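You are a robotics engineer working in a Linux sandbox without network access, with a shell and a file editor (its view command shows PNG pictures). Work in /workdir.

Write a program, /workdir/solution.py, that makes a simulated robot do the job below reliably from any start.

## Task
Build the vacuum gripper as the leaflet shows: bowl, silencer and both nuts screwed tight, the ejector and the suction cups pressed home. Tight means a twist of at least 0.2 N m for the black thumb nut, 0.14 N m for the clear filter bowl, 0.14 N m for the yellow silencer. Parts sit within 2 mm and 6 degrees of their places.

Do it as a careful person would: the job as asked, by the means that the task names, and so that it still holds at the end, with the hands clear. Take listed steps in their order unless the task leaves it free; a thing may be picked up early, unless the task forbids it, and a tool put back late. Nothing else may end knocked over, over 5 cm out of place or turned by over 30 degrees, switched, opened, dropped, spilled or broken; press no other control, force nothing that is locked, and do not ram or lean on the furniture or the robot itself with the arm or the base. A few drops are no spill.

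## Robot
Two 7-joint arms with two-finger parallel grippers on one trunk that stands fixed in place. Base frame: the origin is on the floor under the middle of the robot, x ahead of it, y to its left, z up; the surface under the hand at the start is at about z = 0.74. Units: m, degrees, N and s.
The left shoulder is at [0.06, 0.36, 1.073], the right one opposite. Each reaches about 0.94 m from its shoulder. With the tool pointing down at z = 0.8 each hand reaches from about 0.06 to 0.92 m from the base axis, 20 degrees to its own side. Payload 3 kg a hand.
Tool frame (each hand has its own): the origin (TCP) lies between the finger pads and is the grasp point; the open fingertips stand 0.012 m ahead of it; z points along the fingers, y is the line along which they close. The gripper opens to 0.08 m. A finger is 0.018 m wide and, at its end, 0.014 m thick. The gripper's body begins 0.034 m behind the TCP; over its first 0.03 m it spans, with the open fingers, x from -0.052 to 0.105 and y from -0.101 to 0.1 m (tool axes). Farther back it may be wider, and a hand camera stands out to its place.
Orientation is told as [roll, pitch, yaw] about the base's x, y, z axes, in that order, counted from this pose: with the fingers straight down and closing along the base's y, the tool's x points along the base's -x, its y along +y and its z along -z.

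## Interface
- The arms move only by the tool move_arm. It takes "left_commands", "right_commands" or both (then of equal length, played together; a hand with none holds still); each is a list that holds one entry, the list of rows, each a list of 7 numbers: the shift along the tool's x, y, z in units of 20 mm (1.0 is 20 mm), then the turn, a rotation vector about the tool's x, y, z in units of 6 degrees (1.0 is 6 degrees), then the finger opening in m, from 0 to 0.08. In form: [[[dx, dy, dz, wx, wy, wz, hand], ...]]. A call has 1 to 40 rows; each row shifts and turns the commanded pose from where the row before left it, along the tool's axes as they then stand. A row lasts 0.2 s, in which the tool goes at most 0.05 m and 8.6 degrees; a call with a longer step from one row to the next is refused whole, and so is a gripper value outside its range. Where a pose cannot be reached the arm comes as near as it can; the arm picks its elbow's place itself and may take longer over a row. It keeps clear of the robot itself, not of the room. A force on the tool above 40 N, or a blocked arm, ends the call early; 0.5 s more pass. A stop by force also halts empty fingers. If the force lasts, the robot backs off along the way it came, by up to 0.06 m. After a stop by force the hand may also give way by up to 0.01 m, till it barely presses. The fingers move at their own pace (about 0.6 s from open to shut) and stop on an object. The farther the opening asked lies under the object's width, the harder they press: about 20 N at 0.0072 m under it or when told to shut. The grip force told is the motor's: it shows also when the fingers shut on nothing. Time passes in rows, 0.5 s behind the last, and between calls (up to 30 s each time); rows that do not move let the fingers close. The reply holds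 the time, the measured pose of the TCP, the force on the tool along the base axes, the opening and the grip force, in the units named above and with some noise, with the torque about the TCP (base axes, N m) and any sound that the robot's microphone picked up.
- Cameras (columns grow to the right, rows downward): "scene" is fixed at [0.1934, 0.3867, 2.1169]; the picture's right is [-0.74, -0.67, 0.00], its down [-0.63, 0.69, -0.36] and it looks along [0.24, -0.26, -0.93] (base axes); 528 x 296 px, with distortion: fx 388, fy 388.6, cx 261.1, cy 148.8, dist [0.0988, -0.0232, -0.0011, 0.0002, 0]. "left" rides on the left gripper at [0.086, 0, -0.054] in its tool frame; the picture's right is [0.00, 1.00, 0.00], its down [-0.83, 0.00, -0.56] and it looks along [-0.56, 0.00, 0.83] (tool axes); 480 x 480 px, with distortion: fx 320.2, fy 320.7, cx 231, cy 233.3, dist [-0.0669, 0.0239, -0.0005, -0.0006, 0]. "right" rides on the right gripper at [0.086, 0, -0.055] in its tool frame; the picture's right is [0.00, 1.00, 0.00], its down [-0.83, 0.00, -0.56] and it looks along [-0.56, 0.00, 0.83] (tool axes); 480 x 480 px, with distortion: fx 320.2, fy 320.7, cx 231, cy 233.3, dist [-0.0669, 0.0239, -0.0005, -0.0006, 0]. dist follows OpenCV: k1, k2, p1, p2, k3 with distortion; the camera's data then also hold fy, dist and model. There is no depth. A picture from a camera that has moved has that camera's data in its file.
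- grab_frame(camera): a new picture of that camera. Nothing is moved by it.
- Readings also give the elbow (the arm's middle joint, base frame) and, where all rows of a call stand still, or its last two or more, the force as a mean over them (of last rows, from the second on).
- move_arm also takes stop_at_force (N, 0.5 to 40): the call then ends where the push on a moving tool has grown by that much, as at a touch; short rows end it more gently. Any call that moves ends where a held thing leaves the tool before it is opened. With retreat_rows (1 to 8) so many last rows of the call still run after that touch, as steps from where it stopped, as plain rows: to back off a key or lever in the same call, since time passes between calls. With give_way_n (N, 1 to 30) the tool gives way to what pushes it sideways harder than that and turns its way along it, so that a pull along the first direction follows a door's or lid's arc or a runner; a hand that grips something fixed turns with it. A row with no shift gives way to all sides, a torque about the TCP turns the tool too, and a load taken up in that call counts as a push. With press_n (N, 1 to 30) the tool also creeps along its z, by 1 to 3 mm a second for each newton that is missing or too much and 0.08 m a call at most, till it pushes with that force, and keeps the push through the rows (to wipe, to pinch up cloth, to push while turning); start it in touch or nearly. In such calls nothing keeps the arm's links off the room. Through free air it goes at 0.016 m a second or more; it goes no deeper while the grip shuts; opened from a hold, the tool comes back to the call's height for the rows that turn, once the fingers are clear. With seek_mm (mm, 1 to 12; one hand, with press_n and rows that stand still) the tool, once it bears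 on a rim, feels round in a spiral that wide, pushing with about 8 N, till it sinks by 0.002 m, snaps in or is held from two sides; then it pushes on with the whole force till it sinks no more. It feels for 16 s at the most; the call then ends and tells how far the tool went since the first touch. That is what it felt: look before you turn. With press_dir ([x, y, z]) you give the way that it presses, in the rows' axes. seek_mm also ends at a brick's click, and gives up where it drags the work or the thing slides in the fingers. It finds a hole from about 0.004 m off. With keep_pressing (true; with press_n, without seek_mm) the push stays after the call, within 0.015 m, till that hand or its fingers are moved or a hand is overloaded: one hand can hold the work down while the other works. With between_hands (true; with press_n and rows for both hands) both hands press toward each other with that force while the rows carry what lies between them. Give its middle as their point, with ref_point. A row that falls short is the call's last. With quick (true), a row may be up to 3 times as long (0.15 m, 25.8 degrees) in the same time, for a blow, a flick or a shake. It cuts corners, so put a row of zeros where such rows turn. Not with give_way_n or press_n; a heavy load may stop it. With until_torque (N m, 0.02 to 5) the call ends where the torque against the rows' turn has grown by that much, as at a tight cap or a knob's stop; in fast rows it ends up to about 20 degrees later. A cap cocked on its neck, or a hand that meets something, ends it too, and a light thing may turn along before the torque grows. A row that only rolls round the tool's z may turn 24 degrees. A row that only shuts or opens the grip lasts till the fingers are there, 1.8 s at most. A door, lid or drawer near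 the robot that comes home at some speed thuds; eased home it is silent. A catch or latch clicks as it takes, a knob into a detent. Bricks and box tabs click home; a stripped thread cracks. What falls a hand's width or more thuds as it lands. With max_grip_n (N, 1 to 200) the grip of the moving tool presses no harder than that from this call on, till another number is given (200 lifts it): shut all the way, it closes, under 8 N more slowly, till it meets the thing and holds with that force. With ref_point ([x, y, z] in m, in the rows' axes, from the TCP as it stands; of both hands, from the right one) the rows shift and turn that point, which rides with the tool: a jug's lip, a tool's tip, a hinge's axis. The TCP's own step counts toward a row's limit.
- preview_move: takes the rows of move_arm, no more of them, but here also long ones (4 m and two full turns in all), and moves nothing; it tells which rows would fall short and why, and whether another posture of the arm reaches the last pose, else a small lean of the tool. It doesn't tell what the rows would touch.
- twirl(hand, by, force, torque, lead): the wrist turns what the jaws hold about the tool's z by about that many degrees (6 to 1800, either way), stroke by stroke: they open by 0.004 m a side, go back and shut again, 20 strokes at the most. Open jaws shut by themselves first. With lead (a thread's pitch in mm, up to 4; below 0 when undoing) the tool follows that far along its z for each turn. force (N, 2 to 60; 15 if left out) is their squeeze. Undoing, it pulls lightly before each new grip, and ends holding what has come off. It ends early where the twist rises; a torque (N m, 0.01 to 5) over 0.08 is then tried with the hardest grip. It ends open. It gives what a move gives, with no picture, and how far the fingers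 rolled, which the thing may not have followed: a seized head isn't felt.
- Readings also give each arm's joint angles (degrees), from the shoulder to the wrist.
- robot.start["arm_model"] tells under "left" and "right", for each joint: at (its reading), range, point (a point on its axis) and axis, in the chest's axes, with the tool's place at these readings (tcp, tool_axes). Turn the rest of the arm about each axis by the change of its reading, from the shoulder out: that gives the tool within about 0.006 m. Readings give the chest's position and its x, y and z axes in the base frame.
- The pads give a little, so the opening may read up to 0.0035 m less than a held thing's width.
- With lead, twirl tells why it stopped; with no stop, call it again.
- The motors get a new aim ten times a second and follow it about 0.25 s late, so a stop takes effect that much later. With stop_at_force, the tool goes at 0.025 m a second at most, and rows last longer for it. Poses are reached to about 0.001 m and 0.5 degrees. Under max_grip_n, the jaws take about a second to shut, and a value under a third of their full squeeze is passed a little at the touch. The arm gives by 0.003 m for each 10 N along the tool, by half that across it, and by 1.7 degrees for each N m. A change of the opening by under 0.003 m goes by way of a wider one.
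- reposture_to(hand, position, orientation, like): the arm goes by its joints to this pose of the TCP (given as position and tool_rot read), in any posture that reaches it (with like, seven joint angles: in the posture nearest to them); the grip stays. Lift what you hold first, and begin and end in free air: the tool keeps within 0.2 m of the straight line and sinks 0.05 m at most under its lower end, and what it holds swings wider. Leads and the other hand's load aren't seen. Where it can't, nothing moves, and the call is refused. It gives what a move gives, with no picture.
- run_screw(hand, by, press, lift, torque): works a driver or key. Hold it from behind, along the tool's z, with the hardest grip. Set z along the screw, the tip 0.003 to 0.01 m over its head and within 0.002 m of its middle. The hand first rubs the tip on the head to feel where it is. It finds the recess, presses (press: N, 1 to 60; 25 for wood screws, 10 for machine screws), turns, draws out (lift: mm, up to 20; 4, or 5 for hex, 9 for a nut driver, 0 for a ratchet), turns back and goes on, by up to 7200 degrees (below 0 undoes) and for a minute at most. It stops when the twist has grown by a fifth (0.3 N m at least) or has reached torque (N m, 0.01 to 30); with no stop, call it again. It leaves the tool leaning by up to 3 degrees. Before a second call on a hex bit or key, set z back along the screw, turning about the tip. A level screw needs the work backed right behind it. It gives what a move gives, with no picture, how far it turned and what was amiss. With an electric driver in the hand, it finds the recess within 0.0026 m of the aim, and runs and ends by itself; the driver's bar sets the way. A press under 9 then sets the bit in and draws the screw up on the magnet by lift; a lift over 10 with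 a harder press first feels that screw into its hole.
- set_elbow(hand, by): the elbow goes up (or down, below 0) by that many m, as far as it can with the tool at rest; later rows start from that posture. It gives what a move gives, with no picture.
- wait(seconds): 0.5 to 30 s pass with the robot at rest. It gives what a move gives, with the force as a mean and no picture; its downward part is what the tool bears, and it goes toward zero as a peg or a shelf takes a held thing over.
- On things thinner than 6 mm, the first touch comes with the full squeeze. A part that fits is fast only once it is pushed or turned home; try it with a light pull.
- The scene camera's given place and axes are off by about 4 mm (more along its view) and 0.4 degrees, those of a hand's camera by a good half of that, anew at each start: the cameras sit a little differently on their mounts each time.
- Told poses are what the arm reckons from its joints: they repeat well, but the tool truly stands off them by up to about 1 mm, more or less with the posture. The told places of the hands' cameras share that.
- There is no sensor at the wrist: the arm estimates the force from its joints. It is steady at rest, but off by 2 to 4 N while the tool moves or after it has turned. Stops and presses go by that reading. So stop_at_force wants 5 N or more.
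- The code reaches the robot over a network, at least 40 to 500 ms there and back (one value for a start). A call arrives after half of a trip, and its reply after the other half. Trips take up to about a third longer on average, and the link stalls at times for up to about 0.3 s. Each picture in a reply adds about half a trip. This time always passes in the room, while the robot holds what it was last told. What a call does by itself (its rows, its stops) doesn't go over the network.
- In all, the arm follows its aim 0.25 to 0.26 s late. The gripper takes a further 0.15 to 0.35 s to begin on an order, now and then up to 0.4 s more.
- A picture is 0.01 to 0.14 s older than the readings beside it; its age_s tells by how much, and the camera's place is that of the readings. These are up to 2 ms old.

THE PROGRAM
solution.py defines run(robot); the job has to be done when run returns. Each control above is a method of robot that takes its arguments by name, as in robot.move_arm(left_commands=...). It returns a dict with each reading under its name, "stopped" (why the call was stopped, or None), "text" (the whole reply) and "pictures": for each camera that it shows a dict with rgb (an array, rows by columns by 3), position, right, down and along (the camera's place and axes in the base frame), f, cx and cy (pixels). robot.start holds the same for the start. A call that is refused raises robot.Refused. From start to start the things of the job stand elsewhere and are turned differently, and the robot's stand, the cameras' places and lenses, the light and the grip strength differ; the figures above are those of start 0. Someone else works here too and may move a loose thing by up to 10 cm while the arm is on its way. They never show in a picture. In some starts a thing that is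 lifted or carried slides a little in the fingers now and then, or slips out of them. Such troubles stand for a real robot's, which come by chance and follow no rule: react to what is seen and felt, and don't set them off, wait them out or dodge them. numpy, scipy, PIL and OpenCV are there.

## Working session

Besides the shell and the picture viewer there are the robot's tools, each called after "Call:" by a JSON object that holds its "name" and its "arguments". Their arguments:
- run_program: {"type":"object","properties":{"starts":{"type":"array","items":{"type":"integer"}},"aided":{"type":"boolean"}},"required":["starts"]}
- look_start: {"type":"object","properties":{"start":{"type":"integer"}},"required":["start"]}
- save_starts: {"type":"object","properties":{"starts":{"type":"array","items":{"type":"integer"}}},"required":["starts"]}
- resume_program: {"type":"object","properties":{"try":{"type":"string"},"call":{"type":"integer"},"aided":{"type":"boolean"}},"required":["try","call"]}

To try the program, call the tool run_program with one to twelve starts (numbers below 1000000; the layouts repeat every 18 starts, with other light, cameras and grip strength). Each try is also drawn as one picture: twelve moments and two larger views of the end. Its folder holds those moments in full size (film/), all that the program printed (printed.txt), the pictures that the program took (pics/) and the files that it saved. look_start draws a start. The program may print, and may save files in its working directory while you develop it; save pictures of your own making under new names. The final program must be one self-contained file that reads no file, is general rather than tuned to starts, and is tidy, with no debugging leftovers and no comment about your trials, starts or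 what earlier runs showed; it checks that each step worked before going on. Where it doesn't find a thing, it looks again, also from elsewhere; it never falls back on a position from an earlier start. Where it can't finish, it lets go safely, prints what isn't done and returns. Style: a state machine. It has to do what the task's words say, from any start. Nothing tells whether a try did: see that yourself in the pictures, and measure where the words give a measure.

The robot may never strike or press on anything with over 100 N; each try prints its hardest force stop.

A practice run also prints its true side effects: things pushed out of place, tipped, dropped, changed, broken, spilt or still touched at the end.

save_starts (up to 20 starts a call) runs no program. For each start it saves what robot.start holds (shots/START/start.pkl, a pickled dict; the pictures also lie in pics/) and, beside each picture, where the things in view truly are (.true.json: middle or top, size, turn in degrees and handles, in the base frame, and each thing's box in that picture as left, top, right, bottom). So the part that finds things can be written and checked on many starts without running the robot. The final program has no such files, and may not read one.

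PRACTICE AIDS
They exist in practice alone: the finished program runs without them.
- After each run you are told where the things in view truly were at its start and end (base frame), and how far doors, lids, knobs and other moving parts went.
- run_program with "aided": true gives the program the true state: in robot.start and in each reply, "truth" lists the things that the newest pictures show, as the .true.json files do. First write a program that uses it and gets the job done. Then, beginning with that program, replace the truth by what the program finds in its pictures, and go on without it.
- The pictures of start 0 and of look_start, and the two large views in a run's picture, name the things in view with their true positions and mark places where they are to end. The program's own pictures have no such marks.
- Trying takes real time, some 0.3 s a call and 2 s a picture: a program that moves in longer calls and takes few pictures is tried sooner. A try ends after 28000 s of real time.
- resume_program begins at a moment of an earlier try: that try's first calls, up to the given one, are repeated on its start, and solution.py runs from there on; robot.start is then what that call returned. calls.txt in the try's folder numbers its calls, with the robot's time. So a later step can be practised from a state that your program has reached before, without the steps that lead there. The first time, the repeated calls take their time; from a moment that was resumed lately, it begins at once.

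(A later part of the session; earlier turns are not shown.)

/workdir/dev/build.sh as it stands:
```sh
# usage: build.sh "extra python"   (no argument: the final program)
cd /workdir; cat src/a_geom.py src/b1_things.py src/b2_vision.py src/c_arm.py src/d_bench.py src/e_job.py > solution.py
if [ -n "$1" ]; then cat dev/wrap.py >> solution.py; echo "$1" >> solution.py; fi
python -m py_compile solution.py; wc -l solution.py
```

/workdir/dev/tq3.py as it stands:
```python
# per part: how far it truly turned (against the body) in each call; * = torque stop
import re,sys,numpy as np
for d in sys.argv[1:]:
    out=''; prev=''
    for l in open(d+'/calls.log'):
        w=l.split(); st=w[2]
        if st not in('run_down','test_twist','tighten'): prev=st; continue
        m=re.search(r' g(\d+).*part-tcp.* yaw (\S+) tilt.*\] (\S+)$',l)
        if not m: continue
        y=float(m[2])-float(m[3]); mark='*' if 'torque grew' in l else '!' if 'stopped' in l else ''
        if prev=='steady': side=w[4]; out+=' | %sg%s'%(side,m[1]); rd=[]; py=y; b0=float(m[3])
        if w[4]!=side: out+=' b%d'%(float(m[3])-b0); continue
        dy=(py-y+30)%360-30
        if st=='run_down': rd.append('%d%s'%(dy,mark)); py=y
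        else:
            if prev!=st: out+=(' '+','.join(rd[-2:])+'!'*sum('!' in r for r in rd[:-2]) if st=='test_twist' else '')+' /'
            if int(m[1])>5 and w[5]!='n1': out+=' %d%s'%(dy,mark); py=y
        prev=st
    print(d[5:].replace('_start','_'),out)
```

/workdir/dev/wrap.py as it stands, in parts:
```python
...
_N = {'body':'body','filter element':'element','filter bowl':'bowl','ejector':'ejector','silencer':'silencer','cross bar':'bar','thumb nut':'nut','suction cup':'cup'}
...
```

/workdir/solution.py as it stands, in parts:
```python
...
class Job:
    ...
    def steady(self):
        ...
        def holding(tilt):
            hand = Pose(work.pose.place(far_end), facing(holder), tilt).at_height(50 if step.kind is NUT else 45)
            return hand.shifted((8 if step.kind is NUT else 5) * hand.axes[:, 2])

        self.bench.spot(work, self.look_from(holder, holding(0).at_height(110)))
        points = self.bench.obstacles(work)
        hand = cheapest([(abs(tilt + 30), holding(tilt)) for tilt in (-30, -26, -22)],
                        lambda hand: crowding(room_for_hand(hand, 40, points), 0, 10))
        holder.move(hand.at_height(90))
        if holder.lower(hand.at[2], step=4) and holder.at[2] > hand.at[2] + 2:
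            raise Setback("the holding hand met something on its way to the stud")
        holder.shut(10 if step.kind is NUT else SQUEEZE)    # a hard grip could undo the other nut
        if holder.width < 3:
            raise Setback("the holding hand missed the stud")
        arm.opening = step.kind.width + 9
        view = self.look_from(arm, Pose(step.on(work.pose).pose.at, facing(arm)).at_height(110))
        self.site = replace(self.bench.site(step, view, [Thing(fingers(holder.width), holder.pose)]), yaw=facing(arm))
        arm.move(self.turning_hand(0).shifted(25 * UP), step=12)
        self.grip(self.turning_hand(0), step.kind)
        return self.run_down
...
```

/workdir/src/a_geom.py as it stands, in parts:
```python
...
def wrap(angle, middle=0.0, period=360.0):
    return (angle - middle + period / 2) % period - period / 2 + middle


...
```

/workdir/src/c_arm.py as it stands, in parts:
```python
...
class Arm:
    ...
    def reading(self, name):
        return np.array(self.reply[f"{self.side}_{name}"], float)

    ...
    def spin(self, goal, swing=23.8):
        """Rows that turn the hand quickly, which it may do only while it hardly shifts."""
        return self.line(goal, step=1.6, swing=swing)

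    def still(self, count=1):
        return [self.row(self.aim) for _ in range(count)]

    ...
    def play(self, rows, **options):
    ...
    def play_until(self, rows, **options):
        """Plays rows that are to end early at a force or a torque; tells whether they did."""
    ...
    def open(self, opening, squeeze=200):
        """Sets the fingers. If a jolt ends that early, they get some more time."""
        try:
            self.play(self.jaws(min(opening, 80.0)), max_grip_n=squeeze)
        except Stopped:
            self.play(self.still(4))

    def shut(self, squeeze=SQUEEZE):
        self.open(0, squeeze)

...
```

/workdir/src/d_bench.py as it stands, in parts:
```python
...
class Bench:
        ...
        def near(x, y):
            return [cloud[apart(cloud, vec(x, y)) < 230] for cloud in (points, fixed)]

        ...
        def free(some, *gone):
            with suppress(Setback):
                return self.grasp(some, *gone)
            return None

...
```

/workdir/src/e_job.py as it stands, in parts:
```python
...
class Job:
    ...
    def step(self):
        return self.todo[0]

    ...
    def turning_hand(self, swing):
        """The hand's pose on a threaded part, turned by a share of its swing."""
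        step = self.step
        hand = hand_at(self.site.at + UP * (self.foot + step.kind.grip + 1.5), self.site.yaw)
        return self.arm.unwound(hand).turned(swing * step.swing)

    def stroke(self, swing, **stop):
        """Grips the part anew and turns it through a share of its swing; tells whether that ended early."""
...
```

Call:
{"name": "resume_program", "arguments": {"try": "041_start126", "call": 603, "aided": true}}

```text
start 126: the program crashed; ended at 1596 s after 56 calls; force stops 1, the hardest at 40 N; side effects: none; picture: runs/042_start126/film.png
truly, at the start (base frame, m): silver gripper body middle [0.589, 0.185, 0.766], turned -89.0 degrees; red cross bar middle [0.542, 0.331, 0.753], turned 78.0 degrees; red cross bar middle [0.679, 0.443, 0.753], turned -176.0 degrees; white filter element middle [0.485, 0.147, 0.764], turned 67.0 degrees; black thumb nut middle [0.606, 0.461, 0.748], turned 112.0 degrees; black thumb nut middle [0.354, 0.236, 0.748], turned -39.0 degrees; blue suction cup middle [0.508, -0.289, 0.752], turned 179.0 degrees; blue suction cup middle [0.696, 0.26, 0.752], turned -85.0 degrees; blue suction cup middle [0.747, -0.082, 0.752], turned 41.0 degrees; blue suction cup middle [0.557, -0.127, 0.752], turned -106.0 degrees; red ejector cartridge middle [0.463, -0.108, 0.764], turned 88.0 degrees; clear filter bowl middle [0.503, -0.104, 0.758], turned -110.0 degrees; yellow silencer middle [0.69, -0.124, 0.763], turned -147.0 degrees; leaflet middle [0.881, 0.168, 0.873], turned -92.0 degrees; black cartridge stand middle [0.555, -0.01, 0.749], turned -90.0 degrees
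truly, at the end (base frame, m): silver gripper body middle [0.449, 0.019, 0.766], turned -81.0 degrees; red cross bar middle [0.436, 0.094, 0.783], turned -81.0 degrees; red cross bar middle [0.462, -0.056, 0.783], turned 99.0 degrees; white filter element middle [0.446, 0.043, 0.776], turned 55.0 degrees; black thumb nut middle [0.461, -0.056, 0.788], turned -32.0 degrees; black thumb nut middle [0.437, 0.094, 0.788], turned -90.0 degrees; blue suction cup middle [0.494, 0.103, 0.799], turned -49.0 degrees; blue suction cup middle [0.404, -0.065, 0.799], turned -31.0 degrees; blue suction cup middle [0.519, -0.047, 0.799], turned 95.0 degrees; blue suction cup middle [0.379, 0.084, 0.799], turned -172.0 degrees; clear filter bowl middle [0.445, 0.043, 0.788], turned -41.0 degrees; yellow silencer middle [0.453, -0.005, 0.793], turned -108.0 degrees; black cartridge stand middle [0.566, -0.009, 0.749], turned -89.0 degrees
body[0 0] z0 t0; bar[-76  -1] z30 t0; bar[76  1] z30 t0; element[-24   1] z12 t0; nut[76  0] z40 t0; nut[-76   0] z40 t0; cup[-76  58] z47 t0; cup[ 76 -58] z47 t0; cup[76 59] z47 t0; cup[-75 -59] z47 t0; cartridge[24  0] z12 t0; bowl[-24   0] z30 t0; silencer[24  0] z30 t0; stand[ 46 111] z0 t0
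Traceback (most recent call last):
  File "solution.py", line 1714, in run
    job.todo=[step]; job.foot=step.seat; job.steady(); arm=job.arm
                                         ~~~~~~~~~~^^
  File "solution.py", line 1464, in steady
    raise Setback("the holding hand met something on its way to the stud")
<run_path>.Setback: the holding hand met something on its way to the stud
```

```bash
cd /workdir; sh dev/build.sh "$(cat dev/audit.py)"; sed -i 's/50 if step.kind is NUT else 45/50/; s/(8 if step.kind is NUT else 5)/8/; s/10 if step.kind is NUT else SQUEEZE/10/' solution.py
```

```text
1723 solution.py
```

Call:
{"name": "resume_program", "arguments": {"try": "041_start126", "call": 603, "aided": true}}

```text
start 126: the program ran to its end; ended at 1816 s after 166 calls; force stops 0; side effects: none; picture: runs/043_start126/film.png
truly, at the start (base frame, m): silver gripper body middle [0.589, 0.185, 0.766], turned -89.0 degrees; red cross bar middle [0.542, 0.331, 0.753], turned 78.0 degrees; red cross bar middle [0.679, 0.443, 0.753], turned -176.0 degrees; white filter element middle [0.485, 0.147, 0.764], turned 67.0 degrees; black thumb nut middle [0.606, 0.461, 0.748], turned 112.0 degrees; black thumb nut middle [0.354, 0.236, 0.748], turned -39.0 degrees; blue suction cup middle [0.508, -0.289, 0.752], turned 179.0 degrees; blue suction cup middle [0.696, 0.26, 0.752], turned -85.0 degrees; blue suction cup middle [0.747, -0.082, 0.752], turned 41.0 degrees; blue suction cup middle [0.557, -0.127, 0.752], turned -106.0 degrees; red ejector cartridge middle [0.463, -0.108, 0.764], turned 88.0 degrees; clear filter bowl middle [0.503, -0.104, 0.758], turned -110.0 degrees; yellow silencer middle [0.69, -0.124, 0.763], turned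 -147.0 degrees; leaflet middle [0.881, 0.168, 0.873], turned -92.0 degrees; black cartridge stand middle [0.555, -0.01, 0.749], turned -90.0 degrees
truly, at the end (base frame, m): silver gripper body middle [0.447, 0.018, 0.766], turned -83.0 degrees; red cross bar middle [0.438, 0.094, 0.783], turned -83.0 degrees; red cross bar middle [0.457, -0.057, 0.783], turned 97.0 degrees; white filter element middle [0.445, 0.042, 0.776], turned 53.0 degrees; black thumb nut middle [0.456, -0.057, 0.788], turned -36.0 degrees; black thumb nut middle [0.438, 0.094, 0.788], turned -94.0 degrees; blue suction cup middle [0.495, 0.101, 0.799], turned -52.0 degrees; blue suction cup middle [0.399, -0.064, 0.799], turned -34.0 degrees; blue suction cup middle [0.514, -0.05, 0.799], turned 93.0 degrees; blue suction cup middle [0.38, 0.087, 0.799], turned -175.0 degrees; clear filter bowl middle [0.445, 0.042, 0.788], turned -43.0 degrees; yellow silencer middle [0.45, -0.005, 0.793], turned -110.0 degrees; black cartridge stand middle [0.566, -0.009, 0.749], turned -89.0 degrees
body[0 0] z0 t0; bar[-76  -1] z30 t0; bar[76  1] z30 t0; element[-24   1] z12 t0; nut[76  0] z40 t0; nut[-76   0] z40 t0; cup[-76  58] z47 t0; cup[ 76 -58] z47 t0; cup[76 59] z47 t0; cup[-75 -59] z47 t0; bowl[-24   0] z30 t0; silencer[24  0] z30 t0; stand[ 46 111] z0 t0
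filter bowl 4: 0.37 Nm, part 0 | 8: 0.19 Nm, part 0 | 16: 0.18 Nm, part 0 | 30: 0.34 Nm, part 0
silencer 4: 0.30 Nm, part 0 | 8: 0.35 Nm, part 0 | 16: 0.29 Nm, part 0 | 30: 0.28 Nm, part 0
thumb nut 4: 0.08 Nm, part 1 | 8: -0.18 Nm, part 1 | 16: -0.06 Nm, part 1 | 30: 0.08 Nm, part 2
thumb nut 4: 0.18 Nm, part 0 | 8: 0.09 Nm, part 1 | 16: -0.09 Nm, part 1 | 30: -0.13 Nm, part 2
```

```bash
cd /workdir; cat dev/torque_test.py | head -40; grep -h -A12 "torque\|Tz\|Nm" runs/03[3-6]*/printed.txt | cut -c1-220 | head -60
```

```text
def run(robot):
    robot.start['pictures']={s:{'position':[0,0,0]} for s in('left','right')}
    arms=Arm(robot,'left'),Arm(robot,'right')
    arm=min(arms,key=lambda a:abs(a.pose.tilt)); holder=arms[arm is arms[0]]
    print(arm.side,arm.pose,arm.width,holder.pose,holder.width)
    mid=Pose(arm.at,wrap(holder.pose.yaw+180,arm.pose.yaw)); W=24.5 if arm.at[2]<60 else 26; SW=59 if W<25 else 47
    name='nut' if W<25 else 'bowl' if arm.at[2]<70 else 'silencer'
    def truth():
        T=robot.grab_frame(camera=arm.side)['truth']
        n=min((t for t in T if name in t['name']),key=lambda t:apart(from_base(t['centre']),arm.at)); b=[t for t in T if 'body' in t['name']][0]
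        return 'part-body %.1f body %.1f %s foot %s'%(wrap(n['yaw']-b['yaw']),b['yaw'],from_base(b['centre']).round(1),n['foot_top_z'])
    base=None; print(truth())
    for sq in (0,30,0,30,40,60,200,200,0):
        arm.open(W+7); arm.play(arm.spin(mid.turned(SW)))
        if sq: arm.open(0,sq)
        T=[];H=set();G=[];Y=[]
        for i in range(1,16):
            arm.play(arm.spin(mid.turned(SW-i*6))+arm.still(2))
            T.append(arm.reading('torque')[2]); G.append(arm.reading('gripper_force')); H.add(str(arm.reply.get('heard'))); Y.append(arm.pose.yaw-arm.aim.yaw)
        T=np.array(T)
        if not sq: base=T
        print(sq,'g%.0f w%.1f raw %.2f net %.2f sd %.2f lag %.2f'%(np.mean(G),arm.width,T.mean(),(T-base)[1:].mean(),(T-base).std(),np.mean(Y)),(T-base).round(2).tolist(),H,truth())
    arm.open(W+7)
left_torque: [0.16, -0.02, -0.05]
left_gripper_width: 0.0319
left_gripper_force: 0.1
left_joint angles: [22.5, 22.3, 8.1, 137.6, -8.2, 20.5, -13.3]
left_elbow: [0.236, 0.274, 1.3341]
right_position: [0.4691, -0.0569, 0.7957]
right_tool_rot: [0.0, -30.0, 87.5]
right_ft_force: [-1.7, -1.8, 0.2]
right_mean force: [-1.34, -2.1, 0.42]
right_torque: [-0.08, -0.35, 0.13]
right_gripper_width: 0.0055
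right_gripper_force: 24.3
right_joint angles: [-17.9, 36.8, 50.3, 141.5, 29.6, -1.0, -94.5]
right_elbow: [0.2999, -0.371, 1.294]
left joints allow a turn about the tool's z of: [230.0, -160.0]
chest position: [0.0003, -0.0, 1.0731]
chest axes: [[1.0, 0.0, 0.0], [0.0, 1.0, 0.0], [0.0, 0.0, 1.0]]
opening 22 6.0 6.2 24.2
opening 20 11.8 11.6 24.0
opening 17 24.2 23.2 23.8
opening 12 24.0 24.4 23.8
opening 6 24.5 23.6 23.8
--
{'by': 90, 'force': 15, 'torque': 0.15, 'lead': 1.0} 12.200000000000045 {'stopped': 'the twist at the wrist rose to the torque asked for', 't': 790.0, 'fingers rolled': 2.0, 'strokes': 2} Pose(at=array([479.1,  99.3,  56
{'by': 90, 'force': 30, 'torque': 0.22, 'lead': 1.0} 15.0 {'stopped': 'the twist at the wrist rose to the torque asked for', 't': 807.5, 'fingers rolled': 37.0, 'strokes': 2} Pose(at=array([479.2,  99.6,  56.9]), yaw=np.
{'by': 90, 'force': 60, 'torque': 0.3, 'lead': 1.0} 8.800000000000068 {'stopped': None, 't': 819.1, 'fingers rolled': 90.0, 'strokes': 2} Pose(at=array([478.9,  98.1,  56.4]), yaw=np.float64(-162.6), tilt=np.float64(0.1)
{'by': 90, 'force': 60, 'torque': 0.45, 'lead': 1.0} 8.799999999999955 {'stopped': None, 't': 831.0, 'fingers rolled': 90.0, 'strokes': 2} Pose(at=array([479.9,  98.8,  55.7]), yaw=np.float64(-162.5), tilt=np.float64(-0.
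```

```bash
cd /workdir; grep -h " net " runs/03[3-6]*/printed.txt | cut -c1-70
cat > dev/meas.py <<'E'
_ct=comes_true
def comes_true(trial,times,tries):
    r=_ct(trial,times,tries); job=SPY.job; arm=job.arm
    if SPY.state!='tighten': return r
    SPY.state='measure'; out=[]
    def yaw():
        return SPY.near(_N[job.step.kind.name],arm.at)['yaw']-SPY.near('body',arm.at)['yaw']
    def tz():
        v=[]
        for _ in range(3): arm.play(arm.still(1)); v.append(arm.reading('torque')[2])
        return np.mean(v)
    y0=yaw(); g=float(arm.reading('gripper_force')); a=tz(); arm.open(job.step.kind.width+7); b=tz()
    print('MEASURE %s g%.0f held %.2f Nm, turned %d'%(job.step.kind.name,g,a-b,wrap(y0-yaw())))
    SPY.state='tighten'; return r
E
sh dev/build.sh "$(cat dev/meas.py)"
```

```text
0 g0 w31.9 raw -0.14 net 0.00 sd 0.00 lag -0.05 [0.0, 0.0, 0.0, 0.0, 0
30 g24 w24.2 raw -0.13 net 0.02 sd 0.13 lag 0.13 [-0.09, -0.05, 0.03, 
0 g0 w31.2 raw -0.15 net 0.00 sd 0.00 lag -0.04 [0.0, 0.0, 0.0, 0.0, 0
30 g24 w24.2 raw -0.13 net 0.02 sd 0.13 lag 0.10 [-0.05, -0.26, 0.17, 
40 g24 w24.2 raw -0.09 net 0.06 sd 0.10 lag 0.18 [-0.03, -0.03, -0.12,
60 g24 w24.2 raw -0.06 net 0.10 sd 0.13 lag 0.14 [-0.06, -0.03, -0.04,
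200 g24 w24.2 raw -0.07 net 0.09 sd 0.14 lag 0.09 [-0.05, -0.07, -0.17
200 g24 w24.0 raw -0.10 net 0.04 sd 0.13 lag 0.09 [0.08, -0.01, -0.17,
0 g0 w31.9 raw -0.19 net 0.00 sd 0.00 lag 0.03 [0.0, 0.0, 0.0, 0.0, 0.
1714 solution.py
```

```bash
cd /workdir; ls -d runs/03[1-6]*; for d in runs/03[3-6]*; do echo == $d; grep -vE "^(left|right|chest)" $d/printed.txt | grep -v '^$' | sed -E 's/Pose\(at=.*roll=np.float64\([-0-9.]*\)\)//' | cut -c1-250 | head -45; done
```

```text
runs/031_start0
runs/032_start108
runs/032_start112
runs/032_start114
runs/032_start115
runs/033_start115
runs/034_start115
runs/035_start115
runs/036_start115
== runs/033_start115
Traceback (most recent call last):
  File "solution.py", line 840, in run
    arms=Arm(robot,'left'),Arm(robot,'right')
         ~~~^^^^^^^^^^^^^^
  File "solution.py", line 701, in __init__
    self.mount = vec(*self.pose.local(from_base(start["pictures"][side]["position"])), 0, 0, 0)
                                                ~~~~~~~~~~~~~~~~~^^^^^^
KeyError: 'left'
== runs/034_start115
part-body -149.0 body -94.0 [474.  23.  26.] foot [0.78, 0.796]
0 g0 w31.9 raw -0.14 net 0.00 sd 0.00 lag -0.05 [0.0, 0.0, 0.0, 0.0, 0.0, 0.0, 0.0, 0.0, 0.0, 0.0, 0.0, 0.0, 0.0, 0.0, 0.0] {'None'} part-body -149.0 body -94.0 [474.  23.  26.] foot [0.78, 0.796]
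30 g24 w24.2 raw -0.13 net 0.02 sd 0.13 lag 0.13 [-0.09, -0.05, 0.03, -0.08, -0.07, -0.14, -0.26, 0.1, 0.2, 0.02, 0.05, -0.07, 0.23, 0.2, 0.1] {'None'} part-body -151.0 body -94.0 [474.  23.  26.] foot [0.78, 0.796]
0 g0 w31.2 raw -0.15 net 0.00 sd 0.00 lag -0.04 [0.0, 0.0, 0.0, 0.0, 0.0, 0.0, 0.0, 0.0, 0.0, 0.0, 0.0, 0.0, 0.0, 0.0, 0.0] {'None'} part-body -152.0 body -93.0 [474.  23.  26.] foot [0.78, 0.796]
30 g24 w24.2 raw -0.13 net 0.02 sd 0.13 lag 0.10 [-0.05, -0.26, 0.17, 0.14, 0.01, 0.0, -0.05, 0.03, 0.16, -0.06, 0.03, -0.09, -0.17, 0.15, 0.18] {'None'} part-body -153.0 body -94.0 [474.  23.  26.] foot [0.78, 0.796]
40 g24 w24.2 raw -0.09 net 0.06 sd 0.10 lag 0.18 [-0.03, -0.03, -0.12, 0.05, 0.1, 0.11, 0.03, 0.1, 0.16, 0.13, 0.08, -0.05, -0.09, 0.25, 0.16] {'None'} part-body -154.0 body -94.0 [474.  23.  26.] foot [0.78, 0.796]
60 g24 w24.2 raw -0.06 net 0.10 sd 0.13 lag 0.14 [-0.06, -0.03, -0.04, 0.14, 0.25, 0.22, 0.01, -0.01, 0.31, 0.15, 0.13, 0.01, -0.12, 0.22, 0.16] {'None'} part-body -156.0 body -94.0 [474.  23.  26.] foot [0.78, 0.796]
200 g24 w24.2 raw -0.07 net 0.09 sd 0.14 lag 0.09 [-0.05, -0.07, -0.17, 0.1, 0.21, 0.17, -0.02, -0.06, 0.19, 0.06, 0.16, 0.02, 0.0, 0.34, 0.3] {'None'} part-body -157.0 body -94.0 [474.  23.  26.] foot [0.78, 0.796]
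200 g24 w24.0 raw -0.10 net 0.04 sd 0.13 lag 0.09 [0.08, -0.01, -0.17, 0.01, 0.12, -0.02, -0.04, -0.06, 0.19, 0.08, 0.03, -0.04, -0.11, 0.24, 0.32] {'None'} part-body -158.0 body -94.0 [474.  23.  26.] foot [0.78, 0.796]
0 g0 w31.9 raw -0.19 net 0.00 sd 0.00 lag 0.03 [0.0, 0.0, 0.0, 0.0, 0.0, 0.0, 0.0, 0.0, 0.0, 0.0, 0.0, 0.0, 0.0, 0.0, 0.0] {'None'} part-body -158.0 body -94.0 [474.  23.  26.] foot [0.78, 0.796]
== runs/035_start115
part-body -149.0 body -94.0 [474.  23.  26.] foot [0.78, 0.796]
t: 736.1
opening 22 6.0 6.2 24.2
opening 20 11.8 11.6 24.0
opening 17 24.2 23.2 23.8
opening 12 24.0 24.4 23.8
opening 6 24.5 23.6 23.8
opening 2 24.5 24.2 23.8
opening 0.5 23.9 24.1 23.8
opening 0 24.4 23.9 23.8
{'by': 90, 'force': 15, 'torque': 0.15, 'lead': 1.0} 12.200000000000045 {'stopped': 'the twist at the wrist rose to the torque asked for', 't': 790.0, 'fingers rolled': 2.0, 'strokes': 2}  37.8 part-body -149.0 body -94.0 [474.  23.  26.] foot [0.78,
{'by': 90, 'force': 30, 'torque': 0.22, 'lead': 1.0} 15.0 {'stopped': 'the twist at the wrist rose to the torque asked for', 't': 807.5, 'fingers rolled': 37.0, 'strokes': 2}  37.8 part-body -150.0 body -94.0 [474.  23.  26.] foot [0.78, 0.796]
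{'by': 90, 'force': 60, 'torque': 0.3, 'lead': 1.0} 8.800000000000068 {'stopped': None, 't': 819.1, 'fingers rolled': 90.0, 'strokes': 2}  38.1 part-body -151.0 body -94.0 [474.  22.  26.] foot [0.78, 0.796]
{'by': 90, 'force': 60, 'torque': 0.45, 'lead': 1.0} 8.799999999999955 {'stopped': None, 't': 831.0, 'fingers rolled': 90.0, 'strokes': 2}  38.3 part-body -151.0 body -94.0 [474.  23.  26.] foot [0.78, 0.796]
== runs/036_start115
part-body -74.0 body -93.0 [474.  23.  26.] foot [0.78, 0.796]
g 5.6 dir 1 sw 8 part-body -125.0 body -93.0  
g 7.4 dir 1 sw 8 part-body -127.0 body -93.0  
g 12.2 dir 1 sw 8 part-body -134.0 body -93.0  
g 9.4 dir 1 sw 8 part-body -134.0 body -93.0  
g 11.9 dir 1 sw 8 part-body -138.0 body -93.0  
g 12.3 dir 1 sw 8 part-body -138.0 body -93.0  
g 16.7 dir 1 sw 8 part-body -140.0 body -94.0  
g 19.3 dir 1 sw 8 part-body -143.0 body -94.0  
g 24.2 dir 1 sw 8 part-body -147.0 body -94.0  
g 24.3 dir 1 sw 8 part-body -148.0 body -94.0  
g 7.4 dir -1 sw 8 part-body -148.0 body -93.0  
g 9.6 dir -1 sw 8 part-body -148.0 body -93.0  
g 14.8 dir -1 sw 8 part-body -148.0 body -93.0  
g 19.1 dir -1 sw 8 part-body -147.0 body -93.0  
g 24.0 dir -1 sw 8 part-body -116.0 body -93.0  
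g 24.6 dir 1 sw 23.8 part-body -150.0 body -94.0  
g 24.0 dir 1 sw 23.8 part-body -152.0 body -93.0  
g 23.7 dir 1 sw 23.8 part-body -155.0 body -93.0  
g 24.5 dir 1 sw 23.8 part-body -156.0 body -93.0  
[(56.6, 4.4), (56.6, 7.4), (56.6, 10.9), (56.6, 14.4), (56.5, 16.1), (56.3, 18.5), (56.2, 21.0), (56.2, 23.7), (55.9, 25.4), (55.9, 27.7), (55.9, 29.8), (55.8, 32.0), (55.8, 34.0)]
```

```bash
cd /workdir; cat > dev/meas.py <<'E'
_ct=comes_true
def comes_true(trial,times,tries):
    r=_ct(trial,times,tries); job=SPY.job; arm=job.arm
    if SPY.state!='tighten': return r
    SPY.state='measure'; g=float(arm.reading('gripper_force')); shut=[]; free=[]
    try:
        for t in (0.25,0.3,0.35,0.4,0.5,0.6,0.7):
            shut.append((t,job.stroke(0.5,until_torque=t) and 'torque' in arm.reply['stopped']))
            if sum(not s for _,s in shut)>=2: break
        arm.open(job.step.kind.width+7)
        for t in (0.05,0.1,0.15,0.2):
            arm.play(arm.spin(job.turning_hand(0.5))); free.append((t,arm.play_until(arm.spin(job.turning_hand(-0.5),swing=16),until_torque=t)))
    except Setback as e: print('measure',e)
    print('MEASURE %s g%.0f shut stops %s open stops %s'%(job.step.kind.name,g,[t for t,s in shut if s],[t for t,s in free if s]))
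    SPY.state='tighten'; return r
ONLY=('element','bowl','ejector','silencer','bar','nut')
E
sh dev/build.sh "$(cat dev/meas.py)"
```

```text
1716 solution.py
```

Call:
{"name": "run_program", "arguments": {"starts": [122,129,136,120,126,133], "aided": true}}

```text
start 122: the program ran to its end; ended at 1172 s after 576 calls; force stops 0; side effects: none; picture: runs/044_start122/film.png
truly, at the start (base frame, m): silver gripper body middle [0.623, 0.136, 0.766], turned -80.0 degrees; red cross bar middle [0.543, 0.298, 0.753], turned -85.0 degrees; red cross bar middle [0.395, 0.18, 0.753], turned 99.0 degrees; white filter element middle [0.746, 0.143, 0.764], turned -66.0 degrees; black thumb nut middle [0.706, 0.306, 0.748], turned 154.0 degrees; black thumb nut middle [0.663, 0.378, 0.748], turned 115.0 degrees; blue suction cup middle [0.462, -0.182, 0.752], turned -31.0 degrees; blue suction cup middle [0.428, 0.12, 0.752], turned 43.0 degrees; blue suction cup middle [0.564, -0.176, 0.752], turned -14.0 degrees; blue suction cup middle [0.819, -0.091, 0.752], turned -160.0 degrees; red ejector cartridge middle [0.525, 0.104, 0.764], turned -53.0 degrees; clear filter bowl middle [0.759, -0.031, 0.758], turned 125.0 degrees; yellow silencer middle [0.737, 0.226, 0.763], turned -99.0 degrees; black cartridge stand middle [0.555, -0.06, 0.749], turned -90.0 degrees; leaflet middle [0.898, 0.173, 0.873], turned -90.0 degrees
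truly, at the end (base frame, m): silver gripper body middle [0.422, -0.015, 0.766], turned -98.0 degrees; red cross bar middle [0.412, -0.09, 0.783], turned 83.0 degrees; red cross bar middle [0.432, 0.061, 0.783], turned 82.0 degrees; white filter element middle [0.425, 0.009, 0.776], turned -121.0 degrees; black thumb nut middle [0.412, -0.09, 0.788], turned 11.0 degrees; black thumb nut middle [0.432, 0.061, 0.788], turned 38.0 degrees; blue suction cup middle [0.462, -0.182, 0.752], turned -31.0 degrees; blue suction cup middle [0.428, 0.12, 0.752], turned 43.0 degrees; blue suction cup middle [0.564, -0.176, 0.752], turned -14.0 degrees; blue suction cup middle [0.819, -0.091, 0.752], turned -160.0 degrees; clear filter bowl middle [0.425, 0.009, 0.788], turned 147.0 degrees; yellow silencer middle [0.419, -0.038, 0.793], turned -152.0 degrees

start 129: the program ran to its end; ended at 1116 s after 546 calls; force stops 0; side effects: none; picture: runs/044_start129/film.png
truly, at the start (base frame, m): silver gripper body middle [0.573, 0.159, 0.766], turned -97.0 degrees; red cross bar middle [0.706, 0.228, 0.753], turned -146.0 degrees; red cross bar middle [0.591, 0.394, 0.753], turned -142.0 degrees; white filter element middle [0.476, -0.023, 0.764], turned -41.0 degrees; black thumb nut middle [0.349, 0.302, 0.748], turned 142.0 degrees; black thumb nut middle [0.608, 0.034, 0.748], turned -89.0 degrees; blue suction cup middle [0.433, 0.239, 0.752], turned 12.0 degrees; blue suction cup middle [0.648, -0.053, 0.752], turned 82.0 degrees; blue suction cup middle [0.49, 0.027, 0.752], turned 99.0 degrees; blue suction cup middle [0.514, -0.195, 0.752], turned 47.0 degrees; red ejector cartridge middle [0.579, -0.307, 0.764], turned -128.0 degrees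; clear filter bowl middle [0.357, -0.116, 0.758], turned -19.0 degrees; yellow silencer middle [0.721, 0.113, 0.763], turned 172.0 degrees; black cartridge stand middle [0.555, -0.06, 0.749], turned -90.0 degrees
truly, at the end (base frame, m): silver gripper body middle [0.378, 0.013, 0.766], turned -96.0 degrees; red cross bar middle [0.371, -0.063, 0.783], turned -96.0 degrees; red cross bar middle [0.385, 0.088, 0.783], turned 84.0 degrees; white filter element middle [0.381, 0.037, 0.776], turned -47.0 degrees; black thumb nut middle [0.385, 0.088, 0.788], turned 59.0 degrees; black thumb nut middle [0.371, -0.063, 0.788], turned 157.0 degrees; blue suction cup middle [0.433, 0.239, 0.752], turned 12.0 degrees; blue suction cup middle [0.648, -0.053, 0.752], turned 82.0 degrees; blue suction cup middle [0.49, 0.027, 0.752], turned 99.0 degrees; blue suction cup middle [0.514, -0.195, 0.752], turned 47.0 degrees; clear filter bowl middle [0.38, 0.036, 0.788], turned -25.0 degrees; yellow silencer middle [0.376, -0.011, 0.793], turned 138.0 degrees

start 136: the program ran to its end; ended at 1196 s after 618 calls; force stops 1, the hardest at 40 N; side effects: none; picture: runs/044_start136/film.png
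truly, at the start (base frame, m): silver gripper body middle [0.628, 0.233, 0.766], turned 172.0 degrees; red cross bar middle [0.613, 0.409, 0.753], turned 25.0 degrees; red cross bar middle [0.418, 0.38, 0.753], turned 111.0 degrees; white filter element middle [0.576, 0.133, 0.764], turned -91.0 degrees; black thumb nut middle [0.681, 0.032, 0.748], turned -92.0 degrees; black thumb nut middle [0.606, 0.535, 0.748], turned -18.0 degrees; blue suction cup middle [0.452, -0.076, 0.752], turned -160.0 degrees; blue suction cup middle [0.65, 0.125, 0.752], turned 55.0 degrees; blue suction cup middle [0.722, -0.223, 0.752], turned 69.0 degrees; blue suction cup middle [0.606, -0.202, 0.752], turned 121.0 degrees; red ejector cartridge middle [0.58, -0.12, 0.764], turned 80.0 degrees; clear filter bowl middle [0.654, -0.32, 0.758], turned 67.0 degrees; yellow silencer middle [0.695, -0.141, 0.763], turned 63.0 degrees; black cartridge stand middle [0.555, -0.06, 0.749], turned -90.0 degrees
truly, at the end (base frame, m): silver gripper body middle [0.426, 0.071, 0.766], turned 80.0 degrees; red cross bar middle [0.439, 0.146, 0.783], turned 80.0 degrees; red cross bar middle [0.414, -0.004, 0.783], turned 80.0 degrees; white filter element middle [0.422, 0.048, 0.776], turned -120.0 degrees; black thumb nut middle [0.439, 0.146, 0.788], turned -145.0 degrees; black thumb nut middle [0.413, -0.004, 0.788], turned -89.0 degrees; blue suction cup middle [0.452, -0.076, 0.752], turned -160.0 degrees; blue suction cup middle [0.65, 0.125, 0.752], turned 55.0 degrees; blue suction cup middle [0.722, -0.223, 0.752], turned 69.0 degrees; blue suction cup middle [0.606, -0.202, 0.752], turned 121.0 degrees; clear filter bowl middle [0.422, 0.048, 0.788], turned 104.0 degrees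; yellow silencer middle [0.43, 0.095, 0.793], turned 98.0 degrees

start 120: the program ran to its end; ended at 1269 s after 661 calls; force stops 3, the hardest at 40 N; side effects: none; picture: runs/044_start120/film.png
truly, at the start (base frame, m): silver gripper body middle [0.619, 0.036, 0.766], turned -84.0 degrees; red cross bar middle [0.638, 0.18, 0.753], turned 101.0 degrees; red cross bar middle [0.445, 0.303, 0.753], turned 67.0 degrees; white filter element middle [0.713, -0.213, 0.764], turned 15.0 degrees; black thumb nut middle [0.709, 0.366, 0.748], turned 6.0 degrees; black thumb nut middle [0.51, 0.07, 0.748], turned -10.0 degrees; blue suction cup middle [0.429, 0.136, 0.752], turned -66.0 degrees; blue suction cup middle [0.466, 0.008, 0.752], turned 42.0 degrees; blue suction cup middle [0.545, -0.177, 0.752], turned -85.0 degrees; blue suction cup middle [0.464, -0.081, 0.752], turned 10.0 degrees; red ejector cartridge middle [0.703, 0.02, 0.764], turned 105.0 degrees; clear filter bowl middle [0.644, -0.327, 0.758], turned 36.0 degrees; yellow silencer middle [0.503, -0.304, 0.763], turned 146.0 degrees; black cartridge stand middle [0.555, -0.11, 0.749], turned -90.0 degrees; leaflet middle [0.884, 0.023, 0.873], turned -82.0 degrees
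truly, at the end (base frame, m): silver gripper body middle [0.338, -0.006, 0.766], turned -103.0 degrees; red cross bar middle [0.321, -0.08, 0.783], turned -102.0 degrees; red cross bar middle [0.355, 0.068, 0.783], turned -103.0 degrees; white filter element middle [0.343, 0.017, 0.776], turned 50.0 degrees; black thumb nut middle [0.321, -0.08, 0.788], turned -142.0 degrees; black thumb nut middle [0.355, 0.068, 0.788], turned -99.0 degrees; blue suction cup middle [0.429, 0.136, 0.752], turned -66.0 degrees; blue suction cup middle [0.466, 0.008, 0.752], turned 42.0 degrees; blue suction cup middle [0.545, -0.177, 0.752], turned -85.0 degrees; blue suction cup middle [0.464, -0.081, 0.752], turned 10.0 degrees; clear filter bowl middle [0.343, 0.017, 0.788], turned 81.0 degrees; yellow silencer middle [0.332, -0.029, 0.793], turned -167.0 degrees; black cartridge stand middle [0.555, -0.11, 0.749], turned -90.0 degrees

start 126: the program ran to its end; ended at 1340 s after 565 calls; force stops 0; side effects: none; picture: runs/044_start126/film.png
truly, at the start (base frame, m): silver gripper body middle [0.589, 0.185, 0.766], turned -89.0 degrees; red cross bar middle [0.542, 0.331, 0.753], turned 78.0 degrees; red cross bar middle [0.679, 0.443, 0.753], turned -176.0 degrees; white filter element middle [0.485, 0.147, 0.764], turned 67.0 degrees; black thumb nut middle [0.606, 0.461, 0.748], turned 112.0 degrees; black thumb nut middle [0.354, 0.236, 0.748], turned -39.0 degrees; blue suction cup middle [0.508, -0.289, 0.752], turned 179.0 degrees; blue suction cup middle [0.696, 0.26, 0.752], turned -85.0 degrees; blue suction cup middle [0.747, -0.082, 0.752], turned 41.0 degrees; blue suction cup middle [0.557, -0.127, 0.752], turned -106.0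 degrees; red ejector cartridge middle [0.463, -0.108, 0.764], turned 88.0 degrees; clear filter bowl middle [0.503, -0.104, 0.758], turned -110.0 degrees; yellow silencer middle [0.69, -0.124, 0.763], turned -147.0 degrees; leaflet middle [0.881, 0.168, 0.873], turned -92.0 degrees; black cartridge stand middle [0.555, -0.01, 0.749], turned -90.0 degrees
truly, at the end (base frame, m): silver gripper body middle [0.431, 0.021, 0.766], turned -100.0 degrees; red cross bar middle [0.445, 0.096, 0.783], turned 80.0 degrees; red cross bar middle [0.418, -0.053, 0.783], turned 80.0 degrees; white filter element middle [0.435, 0.045, 0.776], turned 44.0 degrees; black thumb nut middle [0.418, -0.054, 0.788], turned 37.0 degrees; black thumb nut middle [0.444, 0.096, 0.788], turned -93.0 degrees; blue suction cup middle [0.508, -0.289, 0.752], turned 179.0 degrees; blue suction cup middle [0.696, 0.26, 0.752], turned -85.0 degrees; blue suction cup middle [0.747, -0.082, 0.752], turned 41.0 degrees; blue suction cup middle [0.557, -0.127, 0.752], turned -106.0 degrees; clear filter bowl middle [0.435, 0.045, 0.788], turned -60.0 degrees; yellow silencer middle [0.427, -0.002, 0.793], turned -126.0 degrees

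start 133: the program ran to its end; ended at 1582 s after 758 calls; force stops 0; side effects: none; picture: runs/044_start133/film.png
truly, at the start (base frame, m): silver gripper body middle [0.635, 0.188, 0.766], turned -98.0 degrees; red cross bar middle [0.449, 0.382, 0.753], turned -101.0 degrees; red cross bar middle [0.745, 0.448, 0.753], turned 39.0 degrees; white filter element middle [0.535, 0.302, 0.764], turned 48.0 degrees; black thumb nut middle [0.618, 0.399, 0.748], turned 54.0 degrees; black thumb nut middle [0.552, 0.444, 0.748], turned -167.0 degrees; blue suction cup middle [0.525, 0.162, 0.752], turned -47.0 degrees; blue suction cup middle [0.813, 0.155, 0.752], turned -160.0 degrees; blue suction cup middle [0.799, -0.031, 0.752], turned 91.0 degrees; blue suction cup middle [0.628, -0.069, 0.752], turned -92.0 degrees; red ejector cartridge middle [0.716, 0.323, 0.764], turned 28.0 degrees; clear filter bowl middle [0.502, 0.258, 0.758], turned -44.0 degrees; yellow silencer middle [0.789, 0.213, 0.763], turned 73.0 degrees; black cartridge stand middle [0.605, -0.01, 0.749], turned -90.0 degrees
truly, at the end (base frame, m): silver gripper body middle [0.475, 0.025, 0.766], turned -99.0 degrees; red cross bar middle [0.464, -0.05, 0.783], turned -98.0 degrees; red cross bar middle [0.486, 0.1, 0.783], turned 81.0 degrees; white filter element middle [0.479, 0.049, 0.776], turned 20.0 degrees; black thumb nut middle [0.464, -0.05, 0.788], turned 2.0 degrees; black thumb nut middle [0.487, 0.1, 0.788], turned 77.0 degrees; blue suction cup middle [0.525, 0.162, 0.752], turned -47.0 degrees; blue suction cup middle [0.813, 0.155, 0.752], turned -160.0 degrees; blue suction cup middle [0.799, -0.031, 0.752], turned 91.0 degrees; blue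 suction cup middle [0.628, -0.069, 0.752], turned -92.0 degrees; clear filter bowl middle [0.479, 0.049, 0.788], turned -84.0 degrees; yellow silencer middle [0.472, 0.001, 0.793], turned 49.0 degrees
```

```bash
cd /workdir; grep -E "MEASURE|measure|Setback|not home" runs/044*/printed.txt | cut -c10-200; python dev/tq3.py runs/044* | cut -c1-400
```

```text
start120/printed.txt:MEASURE filter bowl g31 shut stops [0.25, 0.3, 0.35, 0.4] open stops [0.05]
start120/printed.txt:MEASURE silencer g31 shut stops [0.25, 0.3, 0.35] open stops [0.05, 0.1, 0.2]
start120/printed.txt:Setback in aim: stopped in row 10 (left hand): the held thing left the tool; the commanded pose is now the measured one
start120/printed.txt:Setback in aim: stopped in row 17 (left hand): the held thing left the tool; the commanded pose is now the measured one
start120/printed.txt:MEASURE thumb nut g31 shut stops [0.25, 0.3, 0.35, 0.5] open stops []
start120/printed.txt:MEASURE thumb nut g31 shut stops [0.25, 0.3, 0.35, 0.4, 0.5, 0.6] open stops [0.15]
start122/printed.txt:MEASURE filter bowl g26 shut stops [0.25, 0.3, 0.35, 0.4] open stops []
start122/printed.txt:MEASURE silencer g26 shut stops [0.25, 0.3, 0.35, 0.4] open stops [0.05, 0.1, 0.15]
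start122/printed.txt:MEASURE thumb nut g26 shut stops [0.25, 0.3] open stops [0.1]
start122/printed.txt:MEASURE thumb nut g26 shut stops [0.25, 0.3, 0.35, 0.4] open stops [0.05, 0.1]
start126/printed.txt:MEASURE filter bowl g29 shut stops [0.25, 0.3, 0.35, 0.4] open stops [0.05, 0.15]
start126/printed.txt:MEASURE silencer g30 shut stops [0.25, 0.3, 0.35, 0.4] open stops []
start126/printed.txt:MEASURE thumb nut g30 shut stops [0.25, 0.3, 0.35, 0.4] open stops [0.05, 0.2]
start126/printed.txt:MEASURE thumb nut g30 shut stops [0.25, 0.3, 0.35] open stops [0.05, 0.1]
start129/printed.txt:MEASURE filter bowl g26 shut stops [0.25] open stops [0.05]
start129/printed.txt:MEASURE silencer g26 shut stops [0.25, 0.3, 0.35] open stops [0.05, 0.15]
start129/printed.txt:MEASURE thumb nut g27 shut stops [0.25] open stops [0.05]
start129/printed.txt:MEASURE thumb nut g22 shut stops [0.25, 0.3, 0.35, 0.5, 0.6] open stops []
start133/printed.txt:MEASURE filter bowl g23 shut stops [0.25, 0.3, 0.35] open stops []
start133/printed.txt:MEASURE silencer g23 shut stops [0.25, 0.3, 0.4] open stops []
start133/printed.txt:Setback in aim: stopped in row 13 (left hand): the held thing left the tool; the commanded pose is now the measured one
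start133/printed.txt:Setback in fetch: the cross bar is not in the fingers
start133/printed.txt:Setback in aim: stopped in row 16 (left hand): the held thing left the tool; the commanded pose is now the measured one
start133/printed.txt:Setback in check: the cross bar is not on the work
start133/printed.txt:Setback in aim: stopped in row 12 (left hand): the held thing left the tool; the commanded pose is now the measured one
start133/printed.txt:MEASURE thumb nut g24 shut stops [0.25, 0.3, 0.35] open stops [0.05, 0.1, 0.15]
start133/printed.txt:MEASURE thumb nut g23 shut stops [0.25, 0.3, 0.4] open stops [0.05]
start136/printed.txt:Setback in fetch: the filter bowl is not where it was
start136/printed.txt:MEASURE filter bowl g26 shut stops [0.25, 0.3, 0.35, 0.4, 0.5, 0.6] open stops [0.05, 0.1, 0.15, 0.2]
start136/printed.txt:MEASURE silencer g27 shut stops [0.25, 0.3, 0.35, 0.4] open stops []
start136/printed.txt:MEASURE thumb nut g23 shut stops [0.25, 0.3, 0.35, 0.4, 0.5, 0.6] open stops [0.05, 0.1, 0.15, 0.2]
start136/printed.txt:MEASURE thumb nut g26 shut stops [0.25, 0.3] open stops [0.05]
044_120  | lg19 229,0 / -12* -2* 5* / 9 0 / b-4 | rg18 229,0 / -10* -3* 1* / 12 0 / b-6 | lg18 0,31 / 3* 0* 0* / 2 3 1 2 / b-1 | rg18 -3,55 / -11* 3* 1* / 12 0! 1 1 1 / b-1
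044_122  | lg16 255,-1 / -13* 7* 0* / 6 0 / b-4 | rg16 233,0 / -1* -4* -2* / 6 1 / b-4 | lg16 -4,85 / -1* -12* 9* / 10 1 1 2 / b0 | rg16 -19,74 / 1* -7* 6* / 7 1 3 0 / b-1
044_126  | lg29 230,0 / -11* -2* 2* / 11 0 / b-5 | rg30 215,1 / -10* 4* -3* / 9 0 / b-2 | lg29 -4,53 / 0* 0* 1* / 0 1 0 1 / b-1 | rg29 -7,71 / -1* 0* 0* / 3 1 1 1 / b0
044_129  | lg35 229,0 / 1* -10* 9* / 0 0 / b-2 | rg38 225,-1 / 1* -3* 1* / 2 0 / b-3 | lg42 -4,73 / 1* -1* 1* / 0 0 0 1 / b0 | rg43 -4,69 / 0* 0* 0* / 1 0 1 0 / b-1
044_133  | lg18 227,1 / -1* -5* -4* / 9 1 / b-4 | rg18 230,0 / 0* -15* 16 -1* / 1 0 / b-1 | lg18 -5,62 / 0* 0* 0* / 1 1 0 1 / b-2 | rg22 -3,63 / 0* 1* 1* / 0 2 1 0 / b-1
044_136  | rg27 245,30 / -11* -2* 12* / 1 0 / b-4 | lg27 226,0 / -13* 12* -9* / 10 0 / b-6 | rg27 -3,93 / 0* 1* -1* / 1 0! 0 0 1 / b-2 | lg26 -2,90 / 1* -1* 0* / 1 0 1 1 / b0
```

```bash
cd /workdir; for d in runs/044_start120 runs/044_start136 runs/038*; do grep -B1 -A1 "passed its limit" $d/calls.log | sed -E 's/j\[.*\]e\[[^]]*\]//; s/the force on the tool passed its limit at 40 N.*one/LIMIT/' | cut -c1-260 | sed "s|^|${d#runs/} |"; done
```

```text
044_start120 505 979.2 measure move l n1 {'max_grip_n': 30} at[353.8  67.1  56.8] rot[0.0, 0.1, -70.8] F[0.4, 0.5, 2.2] Tz0.08 w24.1 g31    | part-tcp[ 1.2 -2.1 -8.8] foot 40 yaw -97 tilt 0 body[339. -10.] -102
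044_start120 506 980.3 measure move l n4 {'until_torque': 0.4} at[354.5  67.8  56.9] rot[0.1, 0.1, -84.0] F[-0.6, 0.9, -0.5] Tz0.18 w23.5 g30   stopped in row 3 (left hand): the force on the tool passed its limit at 40 N (the readings are from after the stop); the commande
044_start120 507 981.5 measure move l n1 {'max_grip_n': 200} at[354.5  67.8  56.9] rot[0.1, 0.1, -84.0] F[-0.3, -0.4, -0.3] Tz0.08 w31.6 g0    | part-tcp[ 0.5 -2.8 -8.9] foot 40 yaw -98 tilt 0 body[339. -10.] -102
044_start120 --
044_start120 593 1179.3 tighten move r n1 {'max_grip_n': 30} at[319.1 -83.5  56. ] rot[0.0, 0.2, 137.4] F[0.9, -2.6, 1.1] Tz0.24 w24.1 g31    | part-tcp[-1.1  1.5 -8. ] foot 40 yaw -138 tilt 0 body[334.  -8.] -103
044_start120 594 1180.3 tighten move r n8  at[318.6 -83.7  56. ] rot[0.1, -0.1, 124.3] F[2.0, -0.2, 1.3] Tz0.25 w23.8 g31   stopped in row 3 (right hand): the force on the tool passed its limit at 40 N (the readings are from after the stop); the commanded pose is now the m
044_start120 595 1181.7 tighten move r n1 {'max_grip_n': 200} at[318.3 -83.5  56.3] rot[0.2, -0.2, 124.2] F[2.0, -0.6, 1.6] Tz0.25 w31.9 g0    | part-tcp[-1.3  1.5 -8.3] foot 40 yaw -138 tilt 0 body[334.  -8.] -103
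044_start120 --
044_start120 654 1258.8 check move r n7 {'stop_at_force': 8} at[320.9 -80.   70.6] rot[0.0, 0.1, 92.0] F[0.6, 0.5, 2.6] Tz-0.12 w11.8 g0    | part-tcp[  0.1   0.  -22.6] foot 40 yaw -142 tilt 0 body[338.  -6.] -103
044_start120 655 1260.4 check move r n11 {'stop_at_force': 8} at[321.  -79.6  68. ] rot[0.0, 0.1, 92.0] F[-0.1, -0.5, 2.5] Tz0.01 w11.8 g0   stopped in row 6 (right hand): the force on the tool passed its limit at 40 N (the readings are from after the stop); the commanded 
044_start120 656 1261.2 check move r n1  at[321.1 -79.8  76. ] rot[0.0, 0.1, 91.9] F[0.2, 0.5, -1.9] Tz-0.15 w11.8 g0    | part-tcp[ -0.1  -0.2 -28. ] foot 40 yaw -142 tilt 0 body[338.  -6.] -103
044_start136 447 878.7 tighten move r n1 {'max_grip_n': 30} at[412.9  -4.4  57.3] rot[-0.1, -0.1, 140.6] F[-0.4, -1.1, 2.8] Tz-0.2 w23.8 g26    | part-tcp[ 0.1  0.4 -9.3] foot 40 yaw -88 tilt 0 body[425.  71.] 81
044_start136 448 880.4 tighten move r n8  at[412.3  -5.9  56. ] rot[0.0, -0.1, 79.2] F[-2.0, -3.1, 3.2] Tz0.19 w23.8 g28   stopped in row 6 (right hand): the force on the tool passed its limit at 40 N (the readings are from after the stop); the commanded pose is now the me
044_start136 449 881.5 tighten move r n1 {'max_grip_n': 200} at[412.3  -5.9  56. ] rot[0.1, -0.1, 79.2] F[-1.0, -2.4, 1.2] Tz0.19 w31.7 g0    | part-tcp[ 0.7  2.9 -8. ] foot 40 yaw -88 tilt 0 body[425.  72.] 81
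038_start124 323 720.3 run_down move l n36 {'max_grip_n': 200} at[345.2 111.4  56.2] rot[-0.2, -0.3, -158.7] F[-1.1, 1.8, 1.0] Tz0.08 w23.8 g27    | part-tcp[ 0.8  0.6 -8.2] foot 40 yaw -111 tilt 0 body[334.  36.] -99
038_start124 324 731.0 run_down move l n36 {'max_grip_n': 200} at[346.  111.9  56.3] rot[-0.2, 0.4, -87.6] F[-2.4, -0.4, -0.8] Tz-0.06 w23.8 g25   stopped in row 35 (left hand): the force on the tool passed its limit at 40 N (the readings are from after the stop); the comm
038_start124 325 732.3 test_twist move l n1 {'max_grip_n': 200} at[346.  111.9  56.3] rot[-0.2, 0.4, -87.0] F[-0.5, -0.1, -0.7] Tz-0.01 w31.8 g0    | part-tcp[ 1.  -1.9 -8.3] foot 40 yaw -166 tilt 0 body[334.  35.] -99
038_start93 401 966.2 test_twist move r n1 {'max_grip_n': 30} at[359.3 -61.1  56. ] rot[0.1, -0.1, 116.1] F[-0.6, -0.6, -0.9] Tz-0.02 w24.1 g21    | part-tcp[-0.3  0.1 -8. ] foot 40 yaw 171 tilt 0 body[364.  15.] -94
038_start93 402 967.4 test_twist move r n4 {'until_torque': 0.22} at[359.  -61.4  56.2] rot[0.1, -0.3, 105.2] F[-0.6, 2.0, -0.4] Tz0.02 w24.1 g21   stopped in row 3 (right hand): the force on the tool passed its limit at 40 N (the readings are from after the stop); the co
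038_start93 403 968.7 test_twist move r n1 {'max_grip_n': 200} at[359.1 -61.5  56.2] rot[0.1, -0.3, 105.2] F[0.2, 1.3, 0.3] Tz0.1 w31.3 g0    | part-tcp[-0.1  0.5 -8.2] foot 40 yaw 171 tilt 0 body[364.  15.] -94
038_start93 --
038_start93 421 995.8 tighten move r n1 {'max_grip_n': 30} at[360.3 -60.4  56.7] rot[-0.1, 0.2, 145.2] F[0.5, -0.9, -1.4] Tz0.11 w24.1 g21    | part-tcp[-0.3  0.4 -8.7] foot 40 yaw 167 tilt 0 body[365.  16.] -94
038_start93 422 997.4 tighten move r n8  at[359.3 -61.6  56. ] rot[0.1, -0.1, 104.2] F[-0.7, -1.8, -1.7] Tz0.05 w24.4 g21   stopped in row 5 (right hand): the force on the tool passed its limit at 40 N (the readings are from after the stop); the commanded pose is now the 
038_start93 423 998.8 tighten move r n1 {'max_grip_n': 200} at[359.3 -61.6  56. ] rot[0.1, -0.1, 104.1] F[-0.4, -0.9, -1.3] Tz0.01 w31.3 g0    | part-tcp[-0.3  1.6 -8. ] foot 40 yaw 166 tilt 0 body[365.  16.] -94
```

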